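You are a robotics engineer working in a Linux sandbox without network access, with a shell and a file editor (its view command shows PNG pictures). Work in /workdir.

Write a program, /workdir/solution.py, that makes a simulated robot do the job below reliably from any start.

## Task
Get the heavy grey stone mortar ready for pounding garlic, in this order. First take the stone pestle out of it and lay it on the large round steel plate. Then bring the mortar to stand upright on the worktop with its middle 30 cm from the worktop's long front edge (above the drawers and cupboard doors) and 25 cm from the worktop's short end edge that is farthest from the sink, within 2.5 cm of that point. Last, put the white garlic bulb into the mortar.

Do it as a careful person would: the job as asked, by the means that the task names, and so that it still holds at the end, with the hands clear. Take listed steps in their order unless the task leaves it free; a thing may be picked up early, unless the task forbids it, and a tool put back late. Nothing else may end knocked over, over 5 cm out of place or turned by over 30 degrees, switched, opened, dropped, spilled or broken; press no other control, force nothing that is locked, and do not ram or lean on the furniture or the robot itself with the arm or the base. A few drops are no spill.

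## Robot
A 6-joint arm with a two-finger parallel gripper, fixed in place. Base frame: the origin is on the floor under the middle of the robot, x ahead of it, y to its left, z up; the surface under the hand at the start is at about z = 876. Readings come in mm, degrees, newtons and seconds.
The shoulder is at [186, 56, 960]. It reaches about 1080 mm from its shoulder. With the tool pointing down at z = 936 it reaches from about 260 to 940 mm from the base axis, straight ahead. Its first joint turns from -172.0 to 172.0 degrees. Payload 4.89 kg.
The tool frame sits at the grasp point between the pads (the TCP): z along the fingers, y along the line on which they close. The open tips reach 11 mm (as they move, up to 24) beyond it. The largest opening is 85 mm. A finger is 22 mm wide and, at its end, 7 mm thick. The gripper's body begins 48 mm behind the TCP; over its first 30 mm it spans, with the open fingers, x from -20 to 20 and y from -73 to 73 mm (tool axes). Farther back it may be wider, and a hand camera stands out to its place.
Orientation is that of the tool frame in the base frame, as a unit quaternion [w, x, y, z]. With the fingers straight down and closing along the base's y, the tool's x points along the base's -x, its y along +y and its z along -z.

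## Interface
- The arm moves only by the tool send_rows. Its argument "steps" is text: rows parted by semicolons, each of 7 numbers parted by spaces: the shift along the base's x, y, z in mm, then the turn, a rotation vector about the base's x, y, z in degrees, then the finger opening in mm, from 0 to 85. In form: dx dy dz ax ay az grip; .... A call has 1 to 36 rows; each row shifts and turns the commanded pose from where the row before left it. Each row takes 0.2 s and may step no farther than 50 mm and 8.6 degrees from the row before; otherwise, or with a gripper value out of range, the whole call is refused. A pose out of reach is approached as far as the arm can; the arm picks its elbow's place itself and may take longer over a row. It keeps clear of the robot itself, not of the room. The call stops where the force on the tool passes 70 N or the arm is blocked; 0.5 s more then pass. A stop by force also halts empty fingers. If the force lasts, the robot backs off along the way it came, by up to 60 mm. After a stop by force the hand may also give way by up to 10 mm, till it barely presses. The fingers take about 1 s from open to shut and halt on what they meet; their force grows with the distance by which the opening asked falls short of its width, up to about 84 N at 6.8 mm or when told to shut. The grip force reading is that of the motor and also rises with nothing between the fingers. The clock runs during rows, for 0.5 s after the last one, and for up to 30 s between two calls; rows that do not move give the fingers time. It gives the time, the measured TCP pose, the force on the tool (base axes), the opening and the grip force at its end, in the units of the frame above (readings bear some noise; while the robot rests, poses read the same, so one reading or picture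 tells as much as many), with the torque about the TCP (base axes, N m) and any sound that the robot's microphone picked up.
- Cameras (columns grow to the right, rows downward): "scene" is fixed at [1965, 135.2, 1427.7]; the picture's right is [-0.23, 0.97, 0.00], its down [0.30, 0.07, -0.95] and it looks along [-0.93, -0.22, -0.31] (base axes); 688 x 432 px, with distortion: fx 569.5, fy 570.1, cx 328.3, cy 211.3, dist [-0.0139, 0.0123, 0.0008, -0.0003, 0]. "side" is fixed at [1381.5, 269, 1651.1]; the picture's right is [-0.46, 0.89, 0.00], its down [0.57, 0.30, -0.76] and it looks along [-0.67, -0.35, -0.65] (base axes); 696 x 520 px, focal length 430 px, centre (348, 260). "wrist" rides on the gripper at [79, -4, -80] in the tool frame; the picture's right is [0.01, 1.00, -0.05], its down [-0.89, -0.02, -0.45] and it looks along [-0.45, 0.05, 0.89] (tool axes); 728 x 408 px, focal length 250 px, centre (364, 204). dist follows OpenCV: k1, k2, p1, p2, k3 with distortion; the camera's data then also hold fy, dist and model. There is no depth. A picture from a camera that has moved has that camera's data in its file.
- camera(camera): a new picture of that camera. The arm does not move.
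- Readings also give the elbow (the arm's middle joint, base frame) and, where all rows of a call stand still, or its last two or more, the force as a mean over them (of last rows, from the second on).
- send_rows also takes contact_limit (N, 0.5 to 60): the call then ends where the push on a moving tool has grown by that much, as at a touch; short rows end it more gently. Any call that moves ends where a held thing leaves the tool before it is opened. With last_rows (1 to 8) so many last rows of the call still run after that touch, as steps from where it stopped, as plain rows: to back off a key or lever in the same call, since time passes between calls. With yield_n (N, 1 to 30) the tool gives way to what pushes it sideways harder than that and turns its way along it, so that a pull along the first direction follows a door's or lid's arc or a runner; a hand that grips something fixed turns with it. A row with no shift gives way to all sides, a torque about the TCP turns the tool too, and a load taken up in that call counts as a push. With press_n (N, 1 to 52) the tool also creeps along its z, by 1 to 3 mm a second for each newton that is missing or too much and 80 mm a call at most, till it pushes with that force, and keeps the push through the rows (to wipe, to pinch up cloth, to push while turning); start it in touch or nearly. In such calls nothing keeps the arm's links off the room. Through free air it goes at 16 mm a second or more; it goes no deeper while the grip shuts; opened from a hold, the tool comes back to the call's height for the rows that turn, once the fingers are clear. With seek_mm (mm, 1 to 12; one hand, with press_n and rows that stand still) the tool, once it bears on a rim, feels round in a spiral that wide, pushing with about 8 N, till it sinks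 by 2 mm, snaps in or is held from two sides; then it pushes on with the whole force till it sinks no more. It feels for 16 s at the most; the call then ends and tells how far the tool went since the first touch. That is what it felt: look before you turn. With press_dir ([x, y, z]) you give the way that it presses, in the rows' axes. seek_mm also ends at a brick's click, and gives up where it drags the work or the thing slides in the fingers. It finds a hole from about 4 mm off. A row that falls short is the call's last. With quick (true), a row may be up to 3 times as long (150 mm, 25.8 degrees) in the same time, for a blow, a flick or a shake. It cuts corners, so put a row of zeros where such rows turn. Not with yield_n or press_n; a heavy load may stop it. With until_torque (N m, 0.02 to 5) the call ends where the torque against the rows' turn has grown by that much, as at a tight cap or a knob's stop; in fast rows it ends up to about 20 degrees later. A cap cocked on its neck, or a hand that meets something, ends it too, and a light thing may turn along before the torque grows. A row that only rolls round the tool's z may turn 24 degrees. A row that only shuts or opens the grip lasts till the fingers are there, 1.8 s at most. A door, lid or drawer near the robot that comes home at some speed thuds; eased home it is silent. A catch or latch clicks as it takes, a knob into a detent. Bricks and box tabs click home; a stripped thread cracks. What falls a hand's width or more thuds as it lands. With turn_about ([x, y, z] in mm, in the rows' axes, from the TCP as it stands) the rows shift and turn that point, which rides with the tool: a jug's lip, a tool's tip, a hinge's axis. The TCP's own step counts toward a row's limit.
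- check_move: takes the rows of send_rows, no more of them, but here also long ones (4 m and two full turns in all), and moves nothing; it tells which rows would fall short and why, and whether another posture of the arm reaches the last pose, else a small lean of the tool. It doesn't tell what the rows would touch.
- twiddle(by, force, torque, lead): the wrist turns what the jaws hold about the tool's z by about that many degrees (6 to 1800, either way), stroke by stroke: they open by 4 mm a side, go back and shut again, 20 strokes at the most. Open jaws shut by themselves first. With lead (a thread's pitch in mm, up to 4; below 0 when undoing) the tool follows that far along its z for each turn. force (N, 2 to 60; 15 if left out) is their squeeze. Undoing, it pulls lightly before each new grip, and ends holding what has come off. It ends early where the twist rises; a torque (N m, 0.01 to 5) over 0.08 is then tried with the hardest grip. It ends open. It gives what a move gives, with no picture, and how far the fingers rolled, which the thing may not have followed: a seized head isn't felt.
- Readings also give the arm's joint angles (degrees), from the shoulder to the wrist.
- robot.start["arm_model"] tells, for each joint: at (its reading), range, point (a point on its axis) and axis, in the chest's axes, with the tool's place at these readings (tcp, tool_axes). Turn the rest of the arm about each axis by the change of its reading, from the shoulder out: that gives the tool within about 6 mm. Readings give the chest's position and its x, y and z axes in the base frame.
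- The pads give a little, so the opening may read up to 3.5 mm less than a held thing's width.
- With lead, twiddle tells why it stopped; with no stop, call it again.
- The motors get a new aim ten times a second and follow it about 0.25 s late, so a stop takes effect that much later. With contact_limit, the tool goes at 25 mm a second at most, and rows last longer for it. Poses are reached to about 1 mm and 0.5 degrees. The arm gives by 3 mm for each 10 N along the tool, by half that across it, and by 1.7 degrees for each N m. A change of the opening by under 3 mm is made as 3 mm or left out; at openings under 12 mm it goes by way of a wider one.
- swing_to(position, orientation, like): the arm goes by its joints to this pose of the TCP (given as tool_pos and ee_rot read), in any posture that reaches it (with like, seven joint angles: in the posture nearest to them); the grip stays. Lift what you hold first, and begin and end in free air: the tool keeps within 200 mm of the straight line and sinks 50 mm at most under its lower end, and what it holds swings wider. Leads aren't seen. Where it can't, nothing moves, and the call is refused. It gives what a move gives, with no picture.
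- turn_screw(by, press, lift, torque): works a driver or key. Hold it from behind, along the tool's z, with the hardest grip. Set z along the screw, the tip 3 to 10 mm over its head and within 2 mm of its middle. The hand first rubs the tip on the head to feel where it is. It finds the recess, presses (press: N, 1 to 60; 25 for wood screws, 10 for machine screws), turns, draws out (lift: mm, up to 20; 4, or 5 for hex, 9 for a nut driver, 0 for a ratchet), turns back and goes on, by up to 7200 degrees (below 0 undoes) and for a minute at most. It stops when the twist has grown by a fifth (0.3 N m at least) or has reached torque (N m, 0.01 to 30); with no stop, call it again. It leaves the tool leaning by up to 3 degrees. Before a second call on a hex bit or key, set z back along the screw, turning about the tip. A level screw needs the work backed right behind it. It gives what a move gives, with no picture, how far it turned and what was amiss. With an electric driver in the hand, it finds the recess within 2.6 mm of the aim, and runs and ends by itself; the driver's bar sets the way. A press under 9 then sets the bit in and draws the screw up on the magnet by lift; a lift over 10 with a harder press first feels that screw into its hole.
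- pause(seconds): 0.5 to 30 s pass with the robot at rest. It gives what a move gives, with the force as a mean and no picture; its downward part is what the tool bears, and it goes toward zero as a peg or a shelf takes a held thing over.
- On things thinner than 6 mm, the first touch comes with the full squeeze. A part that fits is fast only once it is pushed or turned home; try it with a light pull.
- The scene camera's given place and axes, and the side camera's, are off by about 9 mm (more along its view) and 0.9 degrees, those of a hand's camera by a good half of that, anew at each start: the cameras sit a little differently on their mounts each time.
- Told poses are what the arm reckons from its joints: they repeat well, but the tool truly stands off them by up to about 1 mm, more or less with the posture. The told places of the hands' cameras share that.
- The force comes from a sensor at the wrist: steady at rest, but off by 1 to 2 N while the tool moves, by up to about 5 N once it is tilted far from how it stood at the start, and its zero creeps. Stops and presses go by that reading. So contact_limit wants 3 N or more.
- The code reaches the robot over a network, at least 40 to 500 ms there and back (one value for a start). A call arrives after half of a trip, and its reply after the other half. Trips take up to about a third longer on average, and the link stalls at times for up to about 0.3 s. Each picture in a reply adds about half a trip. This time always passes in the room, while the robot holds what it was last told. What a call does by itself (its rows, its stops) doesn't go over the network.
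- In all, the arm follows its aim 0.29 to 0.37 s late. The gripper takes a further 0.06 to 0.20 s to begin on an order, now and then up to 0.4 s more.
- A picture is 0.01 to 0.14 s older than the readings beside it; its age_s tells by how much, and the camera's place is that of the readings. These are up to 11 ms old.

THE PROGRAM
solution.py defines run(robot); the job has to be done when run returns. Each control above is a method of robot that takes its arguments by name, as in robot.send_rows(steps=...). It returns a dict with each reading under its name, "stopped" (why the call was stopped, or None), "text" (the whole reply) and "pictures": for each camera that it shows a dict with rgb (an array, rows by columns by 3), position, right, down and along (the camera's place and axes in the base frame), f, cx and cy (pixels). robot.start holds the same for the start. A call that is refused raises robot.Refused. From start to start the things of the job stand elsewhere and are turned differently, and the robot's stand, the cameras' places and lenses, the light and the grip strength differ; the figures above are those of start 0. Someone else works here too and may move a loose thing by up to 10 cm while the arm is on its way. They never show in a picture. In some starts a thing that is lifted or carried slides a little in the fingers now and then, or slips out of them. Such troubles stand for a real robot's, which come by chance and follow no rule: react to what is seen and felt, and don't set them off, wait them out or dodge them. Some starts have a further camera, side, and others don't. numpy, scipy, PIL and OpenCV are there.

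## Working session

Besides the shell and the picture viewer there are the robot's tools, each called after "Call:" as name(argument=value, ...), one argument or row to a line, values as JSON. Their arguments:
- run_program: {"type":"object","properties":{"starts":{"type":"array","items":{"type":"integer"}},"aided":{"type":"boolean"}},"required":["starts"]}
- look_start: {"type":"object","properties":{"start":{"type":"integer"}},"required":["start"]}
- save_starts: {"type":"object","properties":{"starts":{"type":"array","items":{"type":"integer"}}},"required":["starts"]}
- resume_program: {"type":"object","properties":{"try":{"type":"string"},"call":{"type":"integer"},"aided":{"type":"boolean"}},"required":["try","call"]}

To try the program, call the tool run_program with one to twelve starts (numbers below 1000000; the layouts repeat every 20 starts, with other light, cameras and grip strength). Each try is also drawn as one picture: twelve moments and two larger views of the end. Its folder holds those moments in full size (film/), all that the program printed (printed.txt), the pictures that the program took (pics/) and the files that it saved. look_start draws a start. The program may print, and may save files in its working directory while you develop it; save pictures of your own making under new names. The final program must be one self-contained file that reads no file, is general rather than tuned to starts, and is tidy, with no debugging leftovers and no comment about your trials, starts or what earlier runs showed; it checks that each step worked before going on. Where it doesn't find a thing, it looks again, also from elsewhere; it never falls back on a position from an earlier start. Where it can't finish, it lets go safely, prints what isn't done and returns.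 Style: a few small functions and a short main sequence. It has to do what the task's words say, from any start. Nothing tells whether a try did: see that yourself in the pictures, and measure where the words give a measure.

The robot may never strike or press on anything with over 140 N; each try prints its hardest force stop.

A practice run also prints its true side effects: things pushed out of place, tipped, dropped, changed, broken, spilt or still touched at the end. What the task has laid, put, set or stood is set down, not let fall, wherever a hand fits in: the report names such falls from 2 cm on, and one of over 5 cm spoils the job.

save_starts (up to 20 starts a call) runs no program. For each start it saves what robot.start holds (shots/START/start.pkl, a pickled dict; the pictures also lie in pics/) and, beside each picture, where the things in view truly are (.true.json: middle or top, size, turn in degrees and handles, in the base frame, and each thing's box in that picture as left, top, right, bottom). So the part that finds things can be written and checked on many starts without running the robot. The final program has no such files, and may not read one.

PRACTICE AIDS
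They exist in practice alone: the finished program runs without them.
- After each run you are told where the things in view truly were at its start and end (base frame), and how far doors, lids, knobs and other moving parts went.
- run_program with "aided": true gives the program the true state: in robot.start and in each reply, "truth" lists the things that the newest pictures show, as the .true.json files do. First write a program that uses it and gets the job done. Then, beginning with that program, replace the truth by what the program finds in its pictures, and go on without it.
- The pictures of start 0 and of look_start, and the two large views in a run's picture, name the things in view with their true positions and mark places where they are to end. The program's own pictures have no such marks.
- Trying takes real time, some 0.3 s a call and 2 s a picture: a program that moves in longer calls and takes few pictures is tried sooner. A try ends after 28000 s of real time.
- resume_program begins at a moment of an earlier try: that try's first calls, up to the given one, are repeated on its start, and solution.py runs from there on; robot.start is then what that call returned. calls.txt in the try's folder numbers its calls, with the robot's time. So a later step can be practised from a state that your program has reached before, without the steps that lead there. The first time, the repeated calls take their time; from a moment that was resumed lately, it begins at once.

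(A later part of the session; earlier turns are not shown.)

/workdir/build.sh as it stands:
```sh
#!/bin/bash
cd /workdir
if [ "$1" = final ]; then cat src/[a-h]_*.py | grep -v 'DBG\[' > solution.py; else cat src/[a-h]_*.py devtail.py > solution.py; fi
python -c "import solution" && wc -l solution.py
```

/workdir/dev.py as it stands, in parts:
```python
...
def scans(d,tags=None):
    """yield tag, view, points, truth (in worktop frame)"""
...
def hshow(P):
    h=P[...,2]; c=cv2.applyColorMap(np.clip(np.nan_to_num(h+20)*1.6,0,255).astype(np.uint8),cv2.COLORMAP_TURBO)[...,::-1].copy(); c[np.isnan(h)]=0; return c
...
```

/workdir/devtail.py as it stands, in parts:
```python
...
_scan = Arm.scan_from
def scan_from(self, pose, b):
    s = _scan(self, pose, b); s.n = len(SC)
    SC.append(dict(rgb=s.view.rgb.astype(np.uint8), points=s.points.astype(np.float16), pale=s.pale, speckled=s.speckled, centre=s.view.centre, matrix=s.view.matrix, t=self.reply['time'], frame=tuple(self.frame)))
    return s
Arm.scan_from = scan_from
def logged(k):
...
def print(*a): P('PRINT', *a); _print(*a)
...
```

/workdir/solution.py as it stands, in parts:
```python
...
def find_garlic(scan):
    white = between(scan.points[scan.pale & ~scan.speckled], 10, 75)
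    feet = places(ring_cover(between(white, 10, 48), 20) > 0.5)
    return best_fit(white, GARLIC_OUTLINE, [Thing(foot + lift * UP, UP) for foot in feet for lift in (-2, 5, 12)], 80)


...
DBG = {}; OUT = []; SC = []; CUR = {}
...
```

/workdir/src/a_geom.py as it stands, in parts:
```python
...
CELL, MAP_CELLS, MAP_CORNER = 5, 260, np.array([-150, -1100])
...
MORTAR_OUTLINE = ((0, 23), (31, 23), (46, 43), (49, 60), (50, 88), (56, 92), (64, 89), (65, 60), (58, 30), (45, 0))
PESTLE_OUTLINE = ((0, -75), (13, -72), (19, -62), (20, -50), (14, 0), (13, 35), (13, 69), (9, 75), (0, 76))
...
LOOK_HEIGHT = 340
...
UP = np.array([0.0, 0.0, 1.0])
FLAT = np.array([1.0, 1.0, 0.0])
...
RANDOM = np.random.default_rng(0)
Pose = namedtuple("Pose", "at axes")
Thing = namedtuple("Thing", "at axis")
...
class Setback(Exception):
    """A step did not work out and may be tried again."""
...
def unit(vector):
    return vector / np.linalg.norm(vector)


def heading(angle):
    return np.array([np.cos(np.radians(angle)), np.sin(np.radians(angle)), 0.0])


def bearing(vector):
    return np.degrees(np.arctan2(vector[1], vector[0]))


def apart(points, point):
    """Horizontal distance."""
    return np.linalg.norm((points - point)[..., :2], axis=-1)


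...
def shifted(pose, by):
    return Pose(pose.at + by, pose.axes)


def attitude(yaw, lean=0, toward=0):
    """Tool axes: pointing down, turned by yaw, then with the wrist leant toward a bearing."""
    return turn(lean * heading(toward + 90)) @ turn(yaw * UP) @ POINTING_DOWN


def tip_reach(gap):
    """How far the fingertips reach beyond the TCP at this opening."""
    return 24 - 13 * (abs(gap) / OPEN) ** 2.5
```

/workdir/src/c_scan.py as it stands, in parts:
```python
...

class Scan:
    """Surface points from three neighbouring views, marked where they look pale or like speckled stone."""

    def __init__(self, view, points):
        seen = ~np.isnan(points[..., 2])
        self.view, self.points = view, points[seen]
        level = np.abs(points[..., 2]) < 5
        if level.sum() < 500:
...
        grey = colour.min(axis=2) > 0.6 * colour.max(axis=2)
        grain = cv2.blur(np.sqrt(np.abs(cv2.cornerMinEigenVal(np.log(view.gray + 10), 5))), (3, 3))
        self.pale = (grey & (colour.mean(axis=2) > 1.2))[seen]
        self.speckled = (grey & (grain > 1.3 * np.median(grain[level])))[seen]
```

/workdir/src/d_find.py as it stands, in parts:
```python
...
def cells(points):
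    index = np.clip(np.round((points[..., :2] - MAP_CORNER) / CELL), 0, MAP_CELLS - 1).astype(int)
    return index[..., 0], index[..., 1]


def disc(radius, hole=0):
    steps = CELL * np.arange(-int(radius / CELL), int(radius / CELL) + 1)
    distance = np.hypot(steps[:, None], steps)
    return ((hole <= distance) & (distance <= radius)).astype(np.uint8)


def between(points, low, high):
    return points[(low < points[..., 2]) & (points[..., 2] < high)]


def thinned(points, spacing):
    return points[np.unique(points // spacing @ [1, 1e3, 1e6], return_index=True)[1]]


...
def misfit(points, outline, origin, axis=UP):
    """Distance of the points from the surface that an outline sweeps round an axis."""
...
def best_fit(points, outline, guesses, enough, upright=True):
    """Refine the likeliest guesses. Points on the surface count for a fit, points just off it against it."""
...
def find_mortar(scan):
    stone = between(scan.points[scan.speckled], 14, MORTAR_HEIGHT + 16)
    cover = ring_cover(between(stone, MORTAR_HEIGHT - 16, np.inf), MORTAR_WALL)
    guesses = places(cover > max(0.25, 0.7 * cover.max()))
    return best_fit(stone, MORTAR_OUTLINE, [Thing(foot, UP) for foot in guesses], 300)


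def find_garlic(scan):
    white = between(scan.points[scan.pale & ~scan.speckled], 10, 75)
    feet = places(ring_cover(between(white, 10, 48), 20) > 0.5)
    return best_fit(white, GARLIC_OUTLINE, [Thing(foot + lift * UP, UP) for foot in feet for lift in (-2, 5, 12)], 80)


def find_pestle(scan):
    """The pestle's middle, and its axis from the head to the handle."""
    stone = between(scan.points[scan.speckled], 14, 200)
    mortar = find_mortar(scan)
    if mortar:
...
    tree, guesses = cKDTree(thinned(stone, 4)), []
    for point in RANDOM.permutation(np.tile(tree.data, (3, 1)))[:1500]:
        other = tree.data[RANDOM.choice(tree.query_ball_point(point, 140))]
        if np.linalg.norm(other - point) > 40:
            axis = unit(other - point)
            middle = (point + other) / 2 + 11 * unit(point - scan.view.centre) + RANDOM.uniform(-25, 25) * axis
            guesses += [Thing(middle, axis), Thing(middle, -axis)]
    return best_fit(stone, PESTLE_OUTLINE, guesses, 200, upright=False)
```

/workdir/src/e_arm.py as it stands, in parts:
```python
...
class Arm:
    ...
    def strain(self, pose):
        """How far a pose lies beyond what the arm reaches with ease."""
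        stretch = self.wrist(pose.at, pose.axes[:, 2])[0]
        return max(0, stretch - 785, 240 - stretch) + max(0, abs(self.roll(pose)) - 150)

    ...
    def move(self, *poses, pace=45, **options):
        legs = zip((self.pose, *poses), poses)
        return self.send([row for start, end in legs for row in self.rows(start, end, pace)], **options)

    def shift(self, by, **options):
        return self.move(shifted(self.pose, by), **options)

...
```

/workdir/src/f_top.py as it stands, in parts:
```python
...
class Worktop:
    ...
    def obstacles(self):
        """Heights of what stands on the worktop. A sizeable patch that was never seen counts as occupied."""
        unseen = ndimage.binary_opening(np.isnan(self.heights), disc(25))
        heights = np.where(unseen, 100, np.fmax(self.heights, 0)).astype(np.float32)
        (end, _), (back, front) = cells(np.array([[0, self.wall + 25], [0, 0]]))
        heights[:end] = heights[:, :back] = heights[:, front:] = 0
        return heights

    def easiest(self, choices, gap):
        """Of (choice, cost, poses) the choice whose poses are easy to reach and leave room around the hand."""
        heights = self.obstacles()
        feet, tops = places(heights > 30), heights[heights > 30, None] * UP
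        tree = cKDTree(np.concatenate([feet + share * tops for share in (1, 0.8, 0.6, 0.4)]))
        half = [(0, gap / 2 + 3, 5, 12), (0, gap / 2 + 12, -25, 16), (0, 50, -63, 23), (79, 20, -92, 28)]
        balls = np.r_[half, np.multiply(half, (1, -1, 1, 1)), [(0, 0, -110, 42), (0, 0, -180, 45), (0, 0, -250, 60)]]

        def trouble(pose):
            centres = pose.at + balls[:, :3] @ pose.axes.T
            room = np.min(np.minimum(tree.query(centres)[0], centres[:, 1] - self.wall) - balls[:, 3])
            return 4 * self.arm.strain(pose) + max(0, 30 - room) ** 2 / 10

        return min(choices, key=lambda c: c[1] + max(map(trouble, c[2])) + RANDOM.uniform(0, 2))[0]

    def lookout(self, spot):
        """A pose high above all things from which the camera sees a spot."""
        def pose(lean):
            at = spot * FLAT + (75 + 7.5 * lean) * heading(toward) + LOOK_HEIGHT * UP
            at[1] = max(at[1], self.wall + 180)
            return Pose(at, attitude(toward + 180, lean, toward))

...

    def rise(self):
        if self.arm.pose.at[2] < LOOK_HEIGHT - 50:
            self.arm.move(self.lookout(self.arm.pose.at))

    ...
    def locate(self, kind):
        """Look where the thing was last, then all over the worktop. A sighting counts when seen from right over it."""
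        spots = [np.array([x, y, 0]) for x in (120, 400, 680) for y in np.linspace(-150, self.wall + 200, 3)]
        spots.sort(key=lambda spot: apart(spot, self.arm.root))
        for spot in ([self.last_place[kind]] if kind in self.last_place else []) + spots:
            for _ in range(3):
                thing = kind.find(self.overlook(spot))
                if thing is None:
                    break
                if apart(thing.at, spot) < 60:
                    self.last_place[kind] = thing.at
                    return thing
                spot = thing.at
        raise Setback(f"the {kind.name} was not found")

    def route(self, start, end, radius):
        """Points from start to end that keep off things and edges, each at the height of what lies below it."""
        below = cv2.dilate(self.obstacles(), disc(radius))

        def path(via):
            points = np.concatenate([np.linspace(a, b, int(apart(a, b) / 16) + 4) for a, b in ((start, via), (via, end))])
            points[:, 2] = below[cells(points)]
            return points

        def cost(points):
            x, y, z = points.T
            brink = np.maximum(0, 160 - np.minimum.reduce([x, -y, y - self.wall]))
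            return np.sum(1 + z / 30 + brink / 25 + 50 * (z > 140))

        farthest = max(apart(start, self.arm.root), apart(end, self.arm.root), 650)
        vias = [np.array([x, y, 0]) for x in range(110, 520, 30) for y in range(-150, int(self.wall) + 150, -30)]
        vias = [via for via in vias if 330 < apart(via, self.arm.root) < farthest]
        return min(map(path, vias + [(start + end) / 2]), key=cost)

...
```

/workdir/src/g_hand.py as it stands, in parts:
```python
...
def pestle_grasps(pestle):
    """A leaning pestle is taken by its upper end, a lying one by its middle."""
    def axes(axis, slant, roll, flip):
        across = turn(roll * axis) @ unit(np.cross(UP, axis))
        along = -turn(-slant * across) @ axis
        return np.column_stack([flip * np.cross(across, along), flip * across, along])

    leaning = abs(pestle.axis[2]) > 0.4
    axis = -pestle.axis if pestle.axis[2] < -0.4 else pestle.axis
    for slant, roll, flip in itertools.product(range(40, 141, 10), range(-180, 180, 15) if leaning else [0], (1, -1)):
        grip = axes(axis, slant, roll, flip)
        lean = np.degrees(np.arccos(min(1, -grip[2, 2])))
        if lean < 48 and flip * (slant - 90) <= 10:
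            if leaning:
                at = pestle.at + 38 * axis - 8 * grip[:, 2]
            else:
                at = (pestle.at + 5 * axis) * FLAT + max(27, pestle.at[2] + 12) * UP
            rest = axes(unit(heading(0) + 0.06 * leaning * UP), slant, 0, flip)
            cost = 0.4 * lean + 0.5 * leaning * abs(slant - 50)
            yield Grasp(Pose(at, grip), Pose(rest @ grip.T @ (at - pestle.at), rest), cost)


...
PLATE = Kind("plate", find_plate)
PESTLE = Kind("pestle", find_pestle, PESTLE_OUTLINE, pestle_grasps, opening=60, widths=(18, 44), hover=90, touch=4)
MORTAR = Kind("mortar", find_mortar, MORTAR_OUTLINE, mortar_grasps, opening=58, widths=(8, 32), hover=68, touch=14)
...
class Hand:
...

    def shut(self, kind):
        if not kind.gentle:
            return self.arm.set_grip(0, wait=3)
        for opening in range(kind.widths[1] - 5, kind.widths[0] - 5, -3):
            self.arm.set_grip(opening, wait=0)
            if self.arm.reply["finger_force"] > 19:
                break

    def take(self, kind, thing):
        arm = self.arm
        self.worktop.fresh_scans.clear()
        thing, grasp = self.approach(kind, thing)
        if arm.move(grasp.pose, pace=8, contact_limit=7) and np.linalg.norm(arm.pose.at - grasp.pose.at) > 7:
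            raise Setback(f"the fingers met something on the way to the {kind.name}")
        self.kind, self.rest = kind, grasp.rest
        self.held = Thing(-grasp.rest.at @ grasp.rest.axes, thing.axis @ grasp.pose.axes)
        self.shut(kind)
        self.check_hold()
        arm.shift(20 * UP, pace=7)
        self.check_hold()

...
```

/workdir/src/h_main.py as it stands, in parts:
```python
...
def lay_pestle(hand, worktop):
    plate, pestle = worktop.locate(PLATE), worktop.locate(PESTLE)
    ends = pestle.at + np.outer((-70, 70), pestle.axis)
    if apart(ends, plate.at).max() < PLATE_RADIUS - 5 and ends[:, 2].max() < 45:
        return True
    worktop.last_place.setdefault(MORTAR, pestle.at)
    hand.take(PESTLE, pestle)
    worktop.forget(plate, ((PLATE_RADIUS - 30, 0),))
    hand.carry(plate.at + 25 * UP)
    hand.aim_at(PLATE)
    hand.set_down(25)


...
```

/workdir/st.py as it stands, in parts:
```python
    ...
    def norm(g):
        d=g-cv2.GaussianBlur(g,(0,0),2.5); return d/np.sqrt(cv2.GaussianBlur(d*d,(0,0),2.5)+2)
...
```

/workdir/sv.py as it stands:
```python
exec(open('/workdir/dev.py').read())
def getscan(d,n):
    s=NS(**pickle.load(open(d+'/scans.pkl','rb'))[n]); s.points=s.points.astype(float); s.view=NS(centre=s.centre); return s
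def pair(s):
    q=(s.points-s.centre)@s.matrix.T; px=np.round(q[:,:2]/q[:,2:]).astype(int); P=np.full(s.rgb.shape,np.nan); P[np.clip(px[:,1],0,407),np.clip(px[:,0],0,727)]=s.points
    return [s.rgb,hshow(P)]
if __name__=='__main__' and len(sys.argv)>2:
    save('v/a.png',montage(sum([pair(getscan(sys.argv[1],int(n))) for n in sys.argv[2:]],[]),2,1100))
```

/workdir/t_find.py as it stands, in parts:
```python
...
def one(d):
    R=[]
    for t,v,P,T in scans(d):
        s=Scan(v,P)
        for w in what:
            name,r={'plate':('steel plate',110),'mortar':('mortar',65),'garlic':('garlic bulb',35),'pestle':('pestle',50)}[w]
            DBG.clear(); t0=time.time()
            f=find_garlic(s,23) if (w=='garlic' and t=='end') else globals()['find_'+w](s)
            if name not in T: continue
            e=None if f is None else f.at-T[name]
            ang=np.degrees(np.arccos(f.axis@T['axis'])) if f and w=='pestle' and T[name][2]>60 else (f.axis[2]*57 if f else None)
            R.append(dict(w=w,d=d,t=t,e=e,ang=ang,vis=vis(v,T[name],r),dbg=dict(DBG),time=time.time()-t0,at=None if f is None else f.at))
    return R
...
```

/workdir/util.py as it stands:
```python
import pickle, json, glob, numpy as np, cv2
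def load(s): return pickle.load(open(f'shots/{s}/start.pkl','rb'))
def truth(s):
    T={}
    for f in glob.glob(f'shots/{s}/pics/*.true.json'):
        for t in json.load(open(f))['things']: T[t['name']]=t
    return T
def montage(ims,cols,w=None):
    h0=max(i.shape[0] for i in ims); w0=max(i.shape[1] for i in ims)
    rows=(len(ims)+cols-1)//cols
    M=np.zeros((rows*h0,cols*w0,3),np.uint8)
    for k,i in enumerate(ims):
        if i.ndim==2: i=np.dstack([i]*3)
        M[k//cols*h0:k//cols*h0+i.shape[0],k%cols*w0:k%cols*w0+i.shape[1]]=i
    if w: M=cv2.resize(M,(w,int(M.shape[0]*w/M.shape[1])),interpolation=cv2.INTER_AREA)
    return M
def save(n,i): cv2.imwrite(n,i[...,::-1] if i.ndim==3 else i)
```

View /workdir/v/a.png

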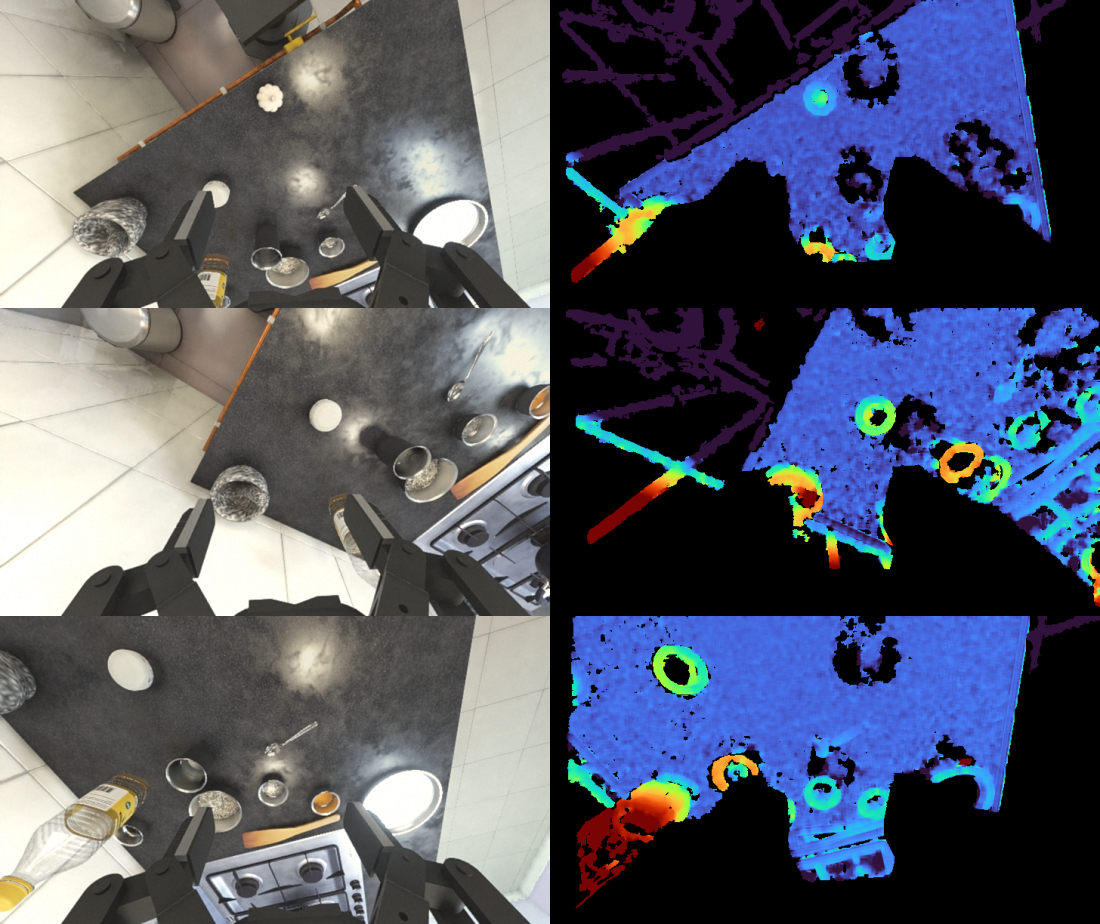

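```bash
cd /workdir && python - <<'E'
exec(open('/workdir/sv.py').read())
S=pickle.load(open('runs/017_start0/scans.pkl','rb'))
print([round(float(np.median(between(s['points'].astype(float),-12,12)[:,2])),1) for s in S[:12]])
E
grep view_from runs/017_start0/out.txt | sed -n '13,30p' | cut -c1-90; rm runs/017_start0/scans.pkl
```

```text
[-0.7, -4.0, -3.5, -1.2, -1.3, -0.2, -0.1, -1.7, -1.6, -1.8, 1.1, -1.9]
   view_from t 36.7 n 8 [ 115.1 -151.6  351.2] lean 15 J6 -31.1 str 581 F [-0.3, -0.2, -0.
   view_from t 38.0 n 2 [138.2 -94.8 340. ] lean 15 J6 -22.7 str 593 F [-0.6, -0.6, -0.8] 
   view_from t 39.0 n 1 [ 154.6 -136.3  340.3] lean 15 J6 -28.3 str 595 F [-0.2, 0.1, -1.0
   view_from t 42.2 n 8 [  48.6 -414.1  343.3] lean 5 J6 -34.2 str 554 F [-0.2, 0.6, -0.3]
   view_from t 43.4 n 2 [ 110.2 -397.8  340.3] lean 5 J6 -23.5 str 570 F [-0.5, -0.3, -0.1
   view_from t 44.4 n 1 [  86.9 -437.1  339.9] lean 5 J6 -30.4 str 571 F [-0.4, 0.3, 0.1] 
   view_from t 47.9 n 9 [ 283.  -128.5  340. ] lean 0 J6 2.5 str 617 F [0.1, -0.3, -0.4] g
   view_from t 49.1 n 2 [ 318.3 -181.6  339.9] lean 0 J6 -3.5 str 635 F [-0.3, 0.2, -0.4] 
   view_from t 50.4 n 2 [ 326.6 -136.2  340.8] lean 1 J6 2.7 str 646 F [-0.5, -0.2, -0.5] 
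   view_from t 52.8 n 4 [ 476.9 -198.5  332.1] lean 10 J6 -26.7 str 700 F [-0.3, 0.1, 0.4]
   view_from t 54.2 n 2 [ 508.3 -143.4  339.4] lean 10 J6 -21.6 str 729 F [0.0, -0.4, -0.2
   view_from t 55.4 n 2 [ 519.1 -188.6  340.5] lean 10 J6 -25.4 str 737 F [0.1, 0.2, -0.1]
   view_from t 62.0 n 15 [  55.1 -660.3  340.7] lean 0 J6 -19.6 str 644 F [-0.3, 0.0, -0.3
   view_from t 64.1 n 2 [ 115.  -673.1  339.7] lean 0 J6 -14.5 str 671 F [-0.3, 0.3, -0.1]
   view_from t 65.1 n 1 [  78.1 -697.3  339.9] lean 0 J6 -18.3 str 673 F [0.3, 0.1, 0.1] g
   view_from t 68.8 n 8 [ 286.6 -423.4  340.3] lean 0 J6 -24.7 str 648 F [-0.2, -0.7, -0.6
   view_from t 70.0 n 2 [ 339.  -392.7  340. ] lean 0 J6 -18.0 str 672 F [0.0, -0.8, -0.5]
   view_from t 71.9 n 1 [ 328.3 -434.9  340. ] lean 0 J6 -22.4 str 676 F [0.3, -0.1, -0.2]
```

```bash
cd /workdir && cat > ed.py <<'E'
def sub(f,a,b):
    f='/workdir/'+f; s=open(f).read(); assert s.count(a)==1,(f,a,s.count(a)); open(f,'w').write(s.replace(a,b))
def cut(f,a,z,b):
    f='/workdir/'+f; s=open(f).read(); i=s.index(a); j=s.index(z,i) if z else len(s); open(f,'w').write(s[:i]+b+s[j:])
E
python - <<'E'
from ed import *
cut('src/f_top.py','        def pose(lean):','    def rise','''        def cramped(pose):
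            return self.arm.strain(pose) + max(0, 330 - apart(pose.at, self.arm.root), self.wall + 150 - pose.at[1])

        toward = bearing(self.arm.root - spot) + RANDOM.uniform(-15, 15)
        return min((Pose(spot * FLAT + (25 + 6.7 * lean) * heading(toward) + LOOK_HEIGHT * UP,
                         attitude(toward + 180, lean, toward)) for lean in sorted(range(-20, 41, 5), key=abs)), key=cramped)

''')
sub('src/f_top.py','self.wall + 200, 3','self.wall + 150, 3')
cut('src/d_find.py','def find_pestle',None,'''def fit_pestle(stone, camera, enough):
    tree, guesses = cKDTree(thinned(stone, 4)), []
    for point in RANDOM.permutation(np.tile(tree.data, (3, 1)))[:1500]:
        other = tree.data[RANDOM.choice(tree.query_ball_point(point, 140))]
        if np.linalg.norm(other - point) > 40:
            axis = unit(other - point)
            middle = (point + other) / 2 + 11 * unit(point - camera) + RANDOM.uniform(-25, 25) * axis
            guesses += [Thing(middle, axis), Thing(middle, -axis)]
    return best_fit(stone, PESTLE_OUTLINE, guesses, enough, upright=False)


def find_pestle(scan):
    """The pestle's middle, and its axis from the head to the handle. In the mortar, less of it shows."""
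    stone, mortar = between(scan.points[scan.speckled], 14, 200), find_mortar(scan)
    if mortar is None:
        return fit_pestle(stone, scan.view.centre, 200)
    stone = stone[misfit(stone, MORTAR_OUTLINE, mortar.at) > 8]
    return (fit_pestle(stone[apart(stone, mortar.at) < 35 + stone[:, 2] / 3], scan.view.centre, 130)
            or fit_pestle(stone, scan.view.centre, 200))
''')
sub('src/h_main.py','''    plate, pestle = worktop.locate(PLATE), worktop.locate(PESTLE)
''','''    plate = worktop.locate(PLATE)
    if PESTLE not in worktop.last_place:
        worktop.last_place[PESTLE] = worktop.locate(MORTAR).at
    pestle = worktop.locate(PESTLE)
''')
sub('src/h_main.py',"    worktop.last_place.setdefault(MORTAR, pestle.at)\n","")
sub('src/g_hand.py','''        if arm.move(grasp.pose, pace=8, contact_limit=7) and np.linalg.norm(arm.pose.at - grasp.pose.at) > 7:
            raise Setback(f"the fingers met something on the way to the {kind.name}")
''','''        self.reach_down(grasp.pose)
''')
sub('src/g_hand.py','''    def shut(''','''    def reach_down(self, pose):
        """A grasp close to the surface gets its height from where the fingertips feel that surface."""
        arm = self.arm
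        if arm.move(pose, pace=8, contact_limit=7) and np.linalg.norm(arm.pose.at - pose.at) > 8:
            raise Setback("the fingers met something on their way down")
        if pose.at[2] < 40:
            if not arm.shift(-32 * UP, pace=3, contact_limit=4):
                raise Setback("the fingers did not feel the worktop")
            at, axes = arm.pose
            arm.move(shifted(pose, (at[2] + tip_reach(arm.gap) * axes[2, 2] - 11 * abs(axes[2, 0])) * UP))

    def shut(''')
sub('src/g_hand.py','max(27, pestle.at[2] + 12)','(27 if pestle.at[2] < 30 else pestle.at[2] + 10)')
E
./build.sh
```

```text
889 solution.py
```

Call:
run_program(
  starts=[0],
)

```text
start 0: the program ran to its end; ended at 250 s after 173 calls; force stops 0; side effects: none; picture: runs/018_start0/film.png
truly, at the start (base frame, mm): pestle middle [338.0, -670.0, 970.0], turned -108.0 degrees; steel plate middle [915.0, 4.0, 888.0], turned 56.0 degrees; mortar middle [329.0, -702.0, 921.0], turned -142.0 degrees; worktop right of the hob top [558.0, -436.0, 876.0], turned 177.0 degrees; garlic bulb middle [295.0, -230.0, 902.0], turned -130.0 degrees; dial middle [404.0, -460.0, 924.0], turned to 0.0 degrees (shut 0.0, open 355.0); kitchen timer middle [404.0, -460.0, 894.0], turned -167.0 degrees; steel tumbler middle [602.0, -449.0, 925.0], turned 168.0 degrees; lid middle [615.0, -646.0, 1144.0], turned 134.0 degrees; teaspoon middle [629.0, -231.0, 883.0], turned -79.0 degrees
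truly, at the end (base frame, mm): pestle middle [914.0, 5.0, 899.0], turned -54.0 degrees; steel plate middle [915.0, 4.0, 888.0], turned 56.0 degrees; mortar middle [495.0, -123.0, 921.0], turned -144.0 degrees; worktop right of the hob top [558.0, -436.0, 876.0], turned 177.0 degrees; garlic bulb middle [485.0, -127.0, 926.0], turned -165.0 degrees; steel cup of turmeric middle [818.0, -196.0, 895.0], turned 155.0 degrees
truly, parts that move: dial turns from 0 (shut) to 355 (open) degrees: 0 at the start, 0 to 0 on the way, 0 at the end; yellow gas lever turns from 0 (shut) to 90 (open) degrees: 0 at the start, 0 to 0 on the way, 0 at the end; top drawer slides from 0 (shut) to 475 (open) mm: 0 at the start, 0 to 0 on the way, 0 at the end; second drawer slides from 0 (shut) to 475 (open) mm: 0 at the start, 0 to 0 on the way, 0 at the end; front right burner knob turns from 0 (shut) to 180 (open) degrees: 0 at the start, 0 to 0 on the way, 0 at the end; third drawer slides from 0 (shut) to 475 (open) mm: 0 at the start, 0 to 0 on the way, 0 at the end
Done.
goal [ 494.3 -123.6  880.4] t 249.5
```

```bash
cd /workdir; grep -v view_from runs/018_start0/out.txt | sed -e 's/array//g' -e 's/  */ /g' -e 's/, (\[ 0., 0., 100.\])//' -e 's/stopped in row//' -e 's/the force on the tool.*/touch/' | cut -c1-130; python - <<'E'
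from util import *
save('v/a.png',montage([cv2.imread(f)[...,::-1] for f in sorted(glob.glob('runs/018_start0/route*.png'))],3,1200))
E
```

```text
STEP find_corner
SURVEY False goal [ 494.8 -123.9 879.6] yaw -3.2 wall None [-0.3 0.2 -0.6 -4.7 1.9 -8.2]
STEP find_corner
SURVEY True goal [ 494.3 -123.6 880.4] yaw -3.2 wall None [-0.3 0.2 -0.5 -4.6 2.2 -8.7]
STEP find_wall
SURVEY True goal [ 494.3 -123.6 880.4] yaw -3.2 wall -960.0 [-0.3 0.2 -0.5 -4.6 2.2 -8.7]
STEP lay_pestle
FIND plate scan 0 None score 14.0
FIND plate scan 1 None score 31.0
FIND plate scan 2 (([ 661.4, -149.4, 0. ])) score 77.0
FIND plate scan 3 (([ 662.2, -150.6, 0. ])) score 93.0
FIND mortar scan 0 None score 0
FIND mortar scan 1 (([ 114.9, -886.5, 0. ])) score 560.0
FIND mortar scan 4 (([ 115.6, -887.1, 0. ])) score 1069.0
FIND pestle scan 4 (([ 124.1, -851.2, 89. ]), ([12.3, 50.1, 85.7])) score 204.0
 approach t 66.6 n 1 [ 111.7 -793.6 340.1] lean 5 J6 3.2 str 724 F [0.3, -0.1, -0.3] gap 60.3 0.0 
FIND pestle scan 5 (([ 124.5, -851.4, 88.5]), ([13.7, 51.1, 84.9])) score 559.0
 reach_down t 78.5 n 12 [ 124.5 -831.9 128.1] lean 34 J6 -124.3 str 590 F [0.7, 0.0, 0.7] gap 60.3 0.0 
 set_grip t 81.0 n 4 [ 124.5 -831.8 127.6] lean 34 J6 -124.3 str 589 F [0.6, 0.0, 1.6] gap 26.8 83.9 
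 take t 82.2 n 3 [ 125. -832.1 147.4] lean 34 J6 -124.2 str 599 F [0.8, 0.2, -2.6] gap 26.8 83.9 
ROUTE [128. 99. 90. 65. 65. 65. 65. 8. 8. 7. 19. 11. 11. 61. 61. 27. 27.]
 carry t 97.9 n 71 [ 634.8 -118.5 121.6] lean 36 J6 -131.8 str 683 F [1.0, 0.2, -3.7] gap 26.8 83.1 
FIND plate scan 6 (([ 663. , -148.6, 0. ])) score 50.0
 aim_at t 102.5 n 1 [ 635.6 -117. 129.6] lean 36 J6 -132.1 str 685 F [1.0, 0.0, -3.1] gap 26.8 83.6 
 set_down t 109.4 n 35 [ 635.8 -116.6 31.1] lean 37 J6 -132.0 str 662 F [1.9, 0.0, -1.4] gap 26.8 83.4  32: touch
 set_down t 110.6 n 7 [ 635.3 -116.2 31.4] lean 37 J6 -132.0 str 662 F [1.3, 0.3, -2.1] gap 26.8 83.9  3: touch
 set_grip t 112.3 n 3 [ 635.4 -116.2 31.4] lean 36 J6 -131.9 str 664 F [1.2, 0.0, -0.2] gap 50.7 0.2 
 back_off t 114.2 n 6 [ 635.3 -116.5 106.4] lean 36 J6 -131.9 str 680 F [1.1, 0.7, -0.9] gap 50.7 0.1 
STEP lay_pestle
 rise t 118.3 n 17 [ 548.8 -146.5 339. ] lean 10 J6 -26.6 str 761 F [0.3, 0.1, -0.1] gap 85.3 0.1 
FIND plate scan 7 (([ 664. , -150.7, 0. ])) score 86.0
FIND pestle scan 7 (([ 662.1, -149.8, 15. ]), ([-65.9, 75.2, -1.7])) score 368.0
STEP stand_mortar
FIND mortar scan 9 (([ 114.4, -886. , 0. ])) score 1432.0
 approach t 137.6 n 1 [ 74.6 -803.3 339.9] lean 10 J6 -14.7 str 697 F [0.4, 0.1, -0.4] gap 58.5 0.0 
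FIND mortar scan 10 (([ 115.5, -886.8, 0. ])) score 885.0
 reach_down t 146.8 n 9 [ 100.3 -832.7 59.3] lean 10 J6 -91.8 str 578 F [0.3, 0.1, 0.2] gap 58.5 0.1 
 set_grip t 149.3 n 4 [ 100.5 -832.5 59.8] lean 9 J6 -91.4 str 580 F [0.8, 0.2, -0.2] gap 16.9 83.7 
 take t 150.6 n 3 [ 100.4 -832.7 78.8] lean 9 J6 -91.4 str 588 F [0.6, 0.1, -14.0] gap 16.9 83.1 
ROUTE [78. 78. 10. 84. 88. 88. 88. 9. 8. 8. 12. 12.]
 carry t 161.7 n 48 [ 235.3 -245.2 111.4] lean 11 J6 -34.6 str 392 F [0.5, -0.5, -14.3] gap 16.9 83.8 
 set_down t 165.9 n 22 [ 235.8 -245.3 59.7] lean 11 J6 -34.4 str 360 F [-0.1, 1.0, -11.4] gap 16.9 83.7  18: touch
 set_down t 167.2 n 8 [ 235.4 -245.3 59.9] lean 11 J6 -34.6 str 359 F [0.1, 0.6, -10.3] gap 16.9 83.6  4: touch
 set_grip t 169.1 n 3 [ 235.5 -245.3 59.9] lean 11 J6 -34.6 str 359 F [0.7, -0.3, -0.2] gap 41.1 0.1 
 back_off t 171.0 n 6 [ 235.2 -245.3 135. ] lean 11 J6 -34.6 str 407 F [0.4, 0.2, -1.3] gap 41.1 0.1 
STEP stand_mortar
 rise t 173.3 n 5 [ 210.2 -242.7 339.3] lean 0 J6 -17.9 str 575 F [0.3, 0.4, -0.9] gap 85.3 0.1 
FIND mortar scan 11 (([ 250. , -299.4, 0. ])) score 1344.0
STEP put_garlic
FIND mortar scan 11 (([ 250. , -299.4, 0. ])) score 1344.0
FIND mortar scan 11 (([ 250. , -299.4, 0. ])) score 1344.0
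FIND garlic scan 12 (([ 58.6, -414.5, -2. ])) score 89.0
FIND garlic scan 13 (([ 55.1, -411.7, -2. ])) score 91.0
 approach t 190.2 n 2 [ 61.6 -417. 340.5] lean 5 J6 -26.5 str 558 F [0.8, -0.2, -0.6] gap 85.3 0.0 
FIND garlic scan 14 (([ 57.7, -416.4, -2. ])) score 230.0
 reach_down t 200.3 n 12 [ 58.2 -415.6 31.3] lean 15 J6 -107.4 str 267 F [0.3, -0.1, 0.7] gap 85.3 0.1 
 reach_down t 202.8 n 11 [ 58.3 -415.9 9.2] lean 15 J6 -107.4 str 252 F [0.6, 0.7, 1.5] gap 85.3 0.4  10: touch
 reach_down t 203.7 n 1 [ 57.7 -416.5 27.1] lean 15 J6 -108.0 str 263 F [0.2, 0.2, -0.1] gap 85.3 0.1 
 set_grip t 205.0 n 1 [ 57.7 -416.5 27. ] lean 15 J6 -108.0 str 263 F [0.0, -0.1, -0.2] gap 63.2 0.0 
 set_grip t 206.5 n 1 [ 57.7 -416.5 27. ] lean 15 J6 -108.0 str 263 F [0.2, 0.1, -0.3] gap 60.3 0.2 
 set_grip t 208.0 n 1 [ 57.7 -416.5 27. ] lean 15 J6 -108.0 str 263 F [0.1, 0.3, -0.3] gap 57.2 0.1 
 set_grip t 209.5 n 1 [ 57.7 -416.5 27.1] lean 15 J6 -108.1 str 263 F [0.1, 0.7, 2.2] gap 56.4 10.2 
 set_grip t 210.7 n 1 [ 57.6 -416.6 27.3] lean 15 J6 -108.1 str 263 F [0.1, 0.8, 2.6] gap 56.4 44.8 
 take t 212.0 n 3 [ 57.6 -416.3 46.8] lean 15 J6 -108.1 str 277 F [0.1, -0.1, -0.2] gap 56.4 43.8 
ROUTE [280. 5. 5. 1. 1. 5. 5. 100. 112. 118.]
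 carry t 221.7 n 41 [ 248.5 -300.5 179.5] lean 0 J6 -30.2 str 475 F [0.0, 0.1, -0.7] gap 56.4 43.5 
FIND mortar scan 15 (([ 248.3, -299.8, 0. ])) score 743.0
 aim_at t 226.3 n 1 [ 248.9 -300.2 179.1] lean 0 J6 -29.7 str 475 F [0.3, 0.4, -0.6] gap 56.4 44.2 
 set_down t 233.8 n 43 [ 248.5 -300.5 64.7] lean 0 J6 -29.8 str 401 F [0.1, 0.8, 0.1] gap 56.4 44.2  35: touch
 set_down t 234.9 n 11 [ 248.6 -300.6 64.6] lean 0 J6 -29.7 str 401 F [0.9, 1.2, 0.7] gap 56.4 44.1  2: touch
 set_grip t 236.4 n 3 [ 248.6 -300.5 64.7] lean 0 J6 -29.7 str 401 F [0.4, 0.4, 0.7] gap 64.7 0.2 
 back_off t 238.3 n 6 [ 248.4 -300. 140. ] lean 0 J6 -29.7 str 447 F [-0.2, 0.1, -0.7] gap 64.7 0.1 
STEP put_garlic
 rise t 240.0 n 5 [ 223.9 -296.5 339.4] lean 0 J6 -23.4 str 586 F [0.6, 0.4, -0.6] gap 85.3 0.0 
FIND mortar scan 16 (([ 249.9, -299.6, 0. ])) score 1109.0
FIND mortar scan 16 (([ 249.9, -299.6, 0. ])) score 1109.0
STEP lay_pestle
FIND plate scan 17 (([ 660.1, -151.3, 0. ])) score 98.0
FIND pestle scan 17 (([ 657.3, -150.1, 17.7]), ([-67. , 74. , -5.5])) score 399.0
PRINT Done.
```

View /workdir/v/a.png

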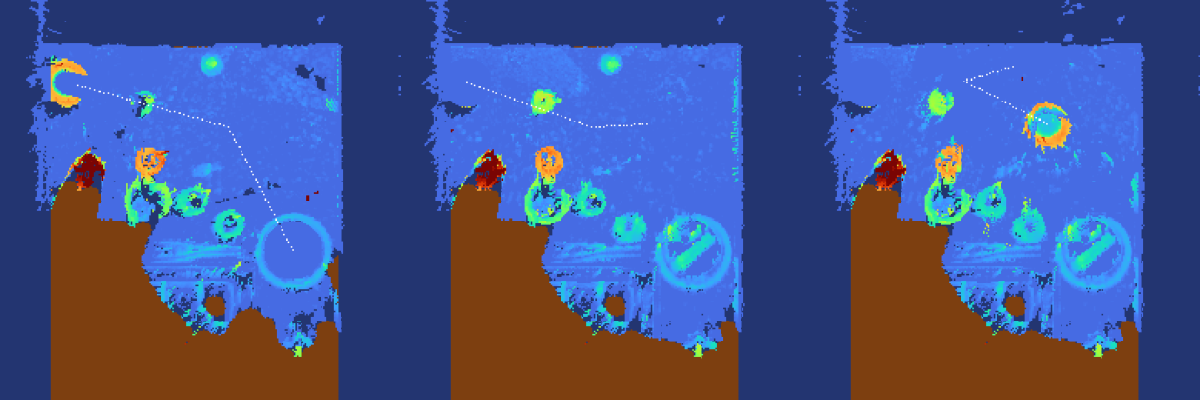

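View /workdir/runs/018_start0/film.png

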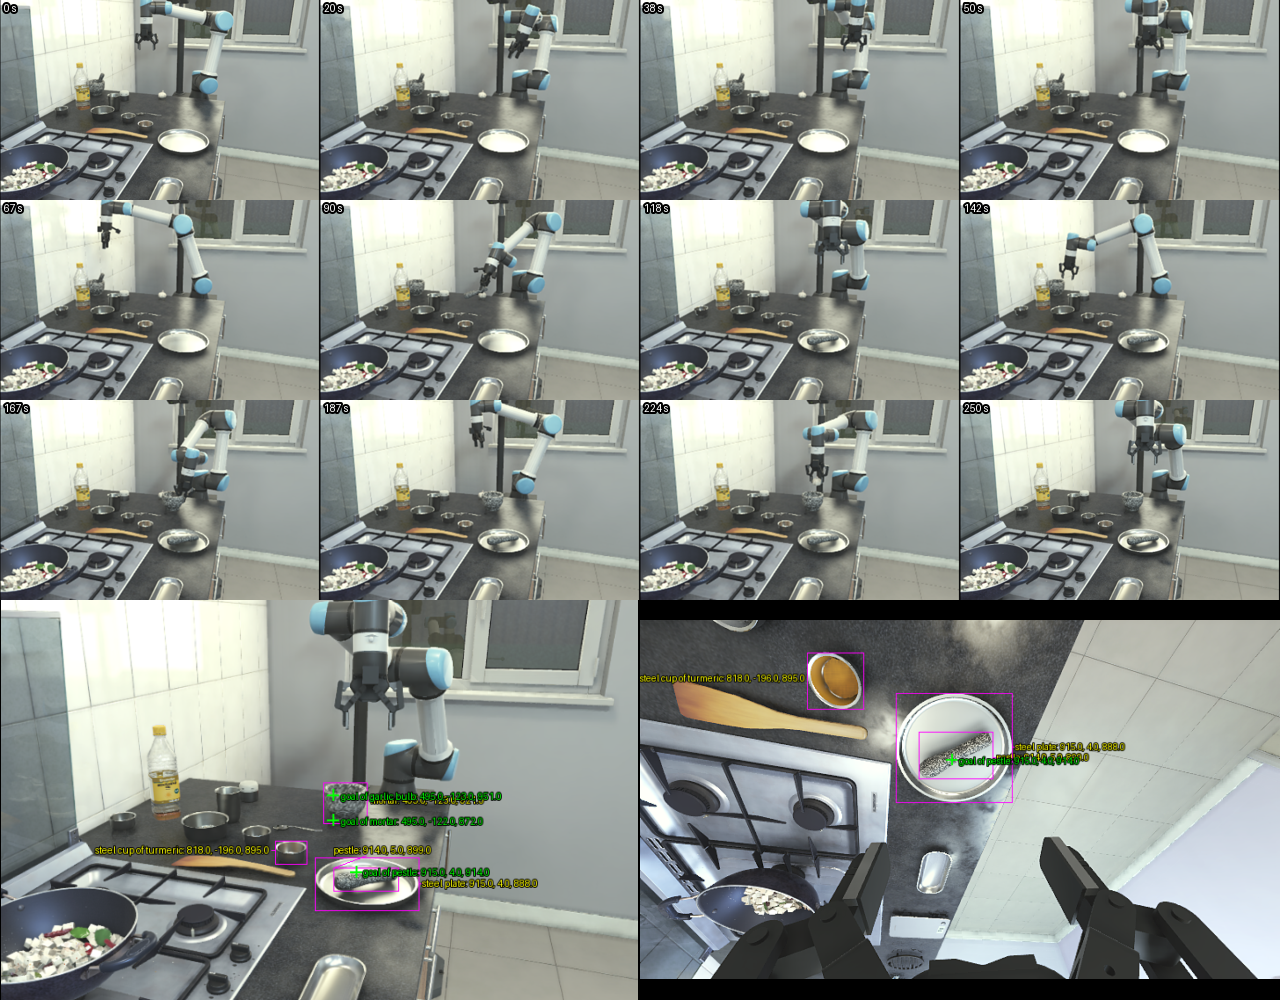

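```bash
cd /workdir && cp solution.py v1_dev.py && python - <<'E'
exec(open('/workdir/sv.py').read())
ims=[]
for n in (0,1,4,8,11,12,13,14):
    s=getscan('runs/018_start0',n); g=np.array([57,-415,20.])
    lev=np.median(between(s.points,-12,12)[:,2]); d=apart(s.points,g); loc=np.median(between(s.points[(d>45)&(d<70)],-15,15)[:,2])
    find_garlic(s); a=DBG['s']
    s2=NS(**vars(s)); s2.points=s.points-loc*UP; find_garlic(s2); b=DBG['s']
    print(n,'%.1f %.1f'%(lev,loc),a,b,(d<28).sum(),s.pale[d<28].mean(),s.speckled[d<28].mean())
    q=(g-s.centre)@s.matrix.T; u,v=(q[:2]/q[2]).astype(int)
    if 0<u<728 and 0<v<408:
        for im in pair(s): ims.append(cv2.resize(np.pad(im,((50,50),(50,50),(0,0)))[v:v+100,u:u+100],None,fx=2,fy=2,interpolation=0))
save('v/a.png',montage(ims,6))
E
```

```text
0 -1.6 -0.9 133.1091714932096 133.5504335252648 1523 0.9356533158240316 0.325016414970453
1 -0.7 -0.3 134.39544238025084 136.50458380361798 1158 0.9818652849740933 0.35751295336787564
4 -4.3 nan 54.89961842955286 None 0 nan nan
8 -1.8 -1.2 168.42987749386828 176.14902338881205 1806 0.946843853820598 0.26744186046511625
11 -4.2 -3.3 164.01407146519205 164.59114740279716 1610 0.9428571428571428 0.2826086956521739
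12 -5.4 -4.2 90.02039359839014 107.37664941627769 1351 0.8971132494448557 0.3404885270170244
13 -1.8 -2.8 91.28299051440847 92.81910075894314 927 0.9859762675296656 0.42934196332254587
14 -3.5 -3.1 229.5383178568313 250.00997904915405 3289 0.8905442383703254 0.2408026755852843
numpy/_core/fromnumeric.py:3860: RuntimeWarning: Mean of empty slice.
  return _methods._mean(a, axis=axis, dtype=dtype,
numpy/_core/_methods.py:144: RuntimeWarning: invalid value encountered in scalar divide
  ret = ret.dtype.type(ret / rcount)
<stdin>:8: RuntimeWarning: Mean of empty slice.
```

View /workdir/v/a.png

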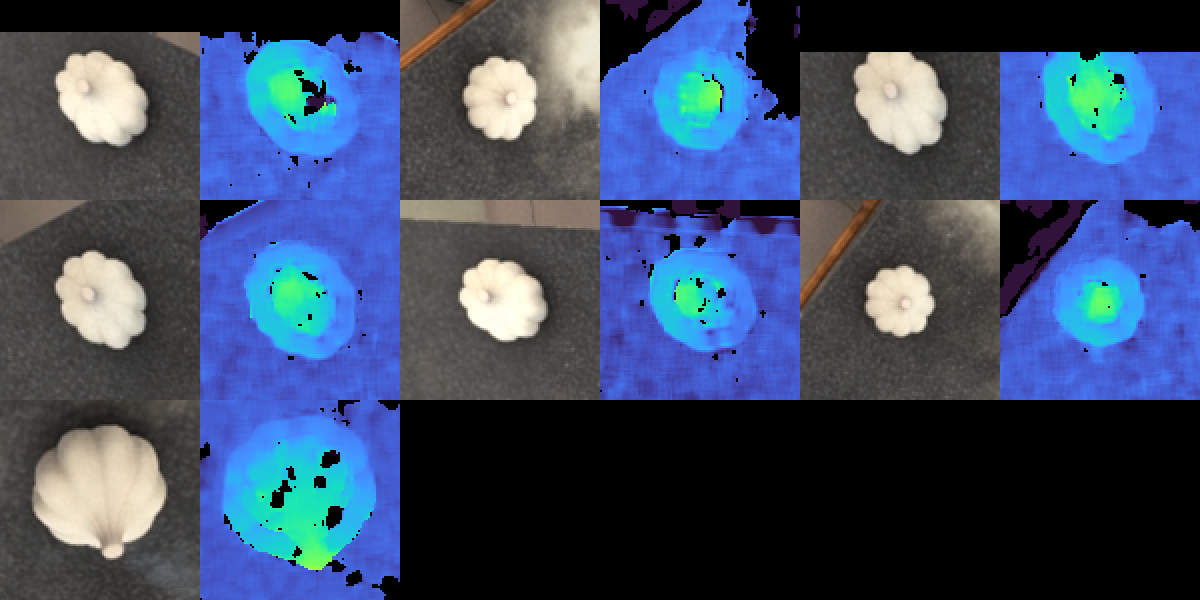

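```bash
cd /workdir && python - <<'E'
from ed import *
cut('src/c_scan.py','class Scan',None,'''class Scan:
    """Surface points, marked where they look like speckled stone, and where smooth and pale."""

    def __init__(self, view, points):
        seen, level = ~np.isnan(points[..., 2]), np.abs(points[..., 2]) < 10
        if level.sum() < 500:
            raise Setback("the worktop is not in view")
        scale = view.centre[2] / (view.centre[2] - np.median(points[level, 2]))
        self.camera, self.points = view.centre, view.centre + scale * (points[seen] - view.centre)
        colour = cv2.blur(view.rgb, (3, 3)) / np.median(view.rgb[level] + 1, axis=0)
        grey = colour.min(axis=2) > 0.6 * colour.max(axis=2)
        bright = grey & (colour.mean(axis=2) > 1.2)
        grain = cv2.blur(np.sqrt(np.abs(cv2.cornerMinEigenVal(np.log(view.gray + 10), 5))), (3, 3))
        grainy = grain > 1.3 * np.median(grain[level])
        smooth = cv2.dilate(cv2.erode((bright & ~grainy).astype(np.uint8), np.ones((5, 5))), np.ones((15, 15)))
        self.speckled, self.pale = (grey & grainy)[seen], (bright & (smooth > 0))[seen]
''')
s=open('src/d_find.py').read().replace('scan.view.centre','scan.camera').replace('scan.pale & ~scan.speckled], 10','scan.pale], 10'); open('src/d_find.py','w').write(s)
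sub('src/f_top.py','scan.view.centre','scan.camera')
sub('src/f_top.py','''        heights = np.where(unseen, 100, np.fmax(self.heights, 0)).astype(np.float32)
''','''        heights = cv2.filterSpeckles(np.fmax(self.heights, 0).astype(np.int16), 0, 12, 25)[0]
        heights[unseen] = 100
''')
sub('src/f_top.py',"np.array([[0, self.wall + 25], [0, 0]])","np.array([[15, self.wall + 25], [15, -20]])")
cut('src/f_top.py','        below = cv2.dilate(self.obstacles(), disc(radius))','        def path','''        heights = self.obstacles()
        below, room = cv2.dilate(heights, disc(radius)), CELL * ndimage.distance_transform_edt(heights < 30)

''')
cut('src/f_top.py','            x, y, z = points.T','        farthest','''            x, y, z = points.T
            overlap = np.maximum(0, radius - room[cells(points)])
            brink = np.maximum(0, 150 - np.minimum.reduce([x, -y, y - self.wall]))
            return np.sum(1 + (overlap / 20) ** 2 + (brink / 35) ** 2 + 50 * (z > 140))

''')
sub('devtail.py','''    s = _scan(self, pose, b); s.n = len(SC)
    SC.append(dict(rgb=s.view.rgb.astype(np.uint8), points=s.points.astype(np.float16), pale=s.pale, speckled=s.speckled, centre=s.view.centre, matrix=s.view.matrix, t=self.reply['time'], frame=tuple(self.frame)))
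    return s
''','''    s = _scan(self, pose, b); s.n = len(SC) - 1; SC[-1].update(t=self.reply['time'], frame=tuple(self.frame))
    return s
_stereo = stereo
def stereo(v, o):
    p = _stereo(v, o); SC.append(dict(rgb=v.rgb.astype(np.uint8), P=p.astype(np.float16), centre=v.centre, matrix=v.matrix)); return p
''')
cut('sv.py','def getscan',"if __name__",'''import functools
@functools.lru_cache(1)
def allscans(d): return pickle.load(open(d+'/scans.pkl','rb'))
def getscan(d,n):
    r=allscans(d)[n]; rgb=r['rgb'].astype(np.float32); s=Scan(NS(rgb=rgb,gray=rgb.mean(2),centre=r['centre']),r['P'].astype(float)); s.r=r; return s
def pair(s): return [s.r['rgb'],hshow(s.r['P'].astype(float))]
''')
sub('t_find.py',"            f=find_garlic(s,23) if (w=='garlic' and t=='end') else globals()['find_'+w](s)","            if w=='garlic' and t in('end','overmortar'): T['garlic bulb']=np.array([5000,0,0.])\n            f=globals()['find_'+w](s)")
E
OMP_NUM_THREADS=1 python t_find.py plate,garlic,pestle
```

```text
== plate 151 time max 0.0
over 5 err 3.2/8.7 score [36. 40. 58.] dz -12.0
      mort rt1 [ 529.5 -127.1    0. ] [  3.2  11.9 -11.6] vis 1.0 [49.3]
laid 14 err 1.6/3.4 score [72. 81. 89.] dz -11.6
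over2 5 err 3.4/5.5 score [35. 45. 51.] dz -12.0
placed 7 err 3.7/6.9 score [36. 51. 67.] dz -12.0
overmortar 2 err 4.4/5.1 score [36. 37. 37.] dz -11.8
end 3 err 4.1/5.4 score [41. 46. 54.] dz -12.0
 neg [20.  20.8 21.8 22.5 26.7]
== garlic 151 time max 0.8
over 8 err 1.9/3.3 score [181. 236. 266.] dz -27.9
mort 11 err 2.4/3.9 score [150. 199. 243.] dz -27.6
prepestle 6 err 3.7/8.4 score [111. 136. 245.] dz -24.1
laid 1 err 2.9/2.9 score [226. 226. 226.] dz -27.6
      laid rt5 [ 617.2 -183.     5. ] [454.1 321.1 -19.9] vis 0.0 [82.1]
      laid rt7 [ 541.3 -208.8    5. ] [352.7 252.2 -20.8] vis 0.0 [114.8]
      laid rt8 [ 536.3 -192.4    5. ] [497.2 465.5 -21.6] vis 0.0 [90.]
      laid t11 [ 711.1 -166.7    5. ] [445.9 395.6 -21.1] vis 0.0 [120.6]
over2 8 err 1.5/2.5 score [186. 222. 269.] dz -27.9
      over2 rt6 [ 479.8 -506.2   12. ] [437.7 -79.2 -14. ] vis 0.0 [80.4]
premortar 4 err 2.6/9.4 score [ 93. 181. 207.] dz -23.9
placed 8 err 1.5/2.8 score [115. 232. 280.] dz -27.9
over3 13 err 1.4/4.4 score [150. 202. 239.] dz -27.6
pregarlic 14 err 1.1/3.8 score [235. 275. 301.] dz -27.9
 neg [69.9 72.1 75.  75.2 79.6]
== pestle 151 time max 0.9
over 11 err 3.2/4.4 score [160. 294. 374.] dz -1.1
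mort 13 err 1.9/4.4 score [397. 479. 596.] dz -2.5
prepestle 14 err 2.4/4.0 score [531. 595. 652.] dz -2.0
laid 14 err 2.3/5.7 score [286. 515. 548.] dz -3.1
over2 2 err 1.8/3.2 score [249. 360. 471.] dz -4.6
      over2 t10 [461.4 -72.3  14.6] [-52.6  31.1  -8.6] vis 0.9 [203.7]
placed 3 err 5.6/5.7 score [218. 287. 613.] dz -2.8
      placed t13 [ 596.1 -170.7   27.9] [ 42.6 -39.1   4.8] vis 0.5 [202.6]
over3 1 err 2.6/2.6 score [442. 442. 442.] dz -4.0
pregarlic 1 err 5.4/5.4 score [369. 369. 369.] dz -1.3
overmortar 1 err 4.5/4.5 score [445. 445. 445.] dz -3.5
      overmortar rt1 [ 558.7 -157.    19.7] [10.6 -5.7 -3. ] vis 0.8 [315.9]
end 1 err 2.4/2.4 score [339. 339. 339.] dz -5.0
      end rt2 [ 637.8 -160.8   12.8] [ 88.4 -40.3 -10.4] vis 0.3 [233.3]
      end t13 [ 603.6 -174.4   27.9] [ 50.1 -42.7   4.8] vis 0.4 [205.4]
 neg [124.8 125.6 127.1 143.5 153.5]
```

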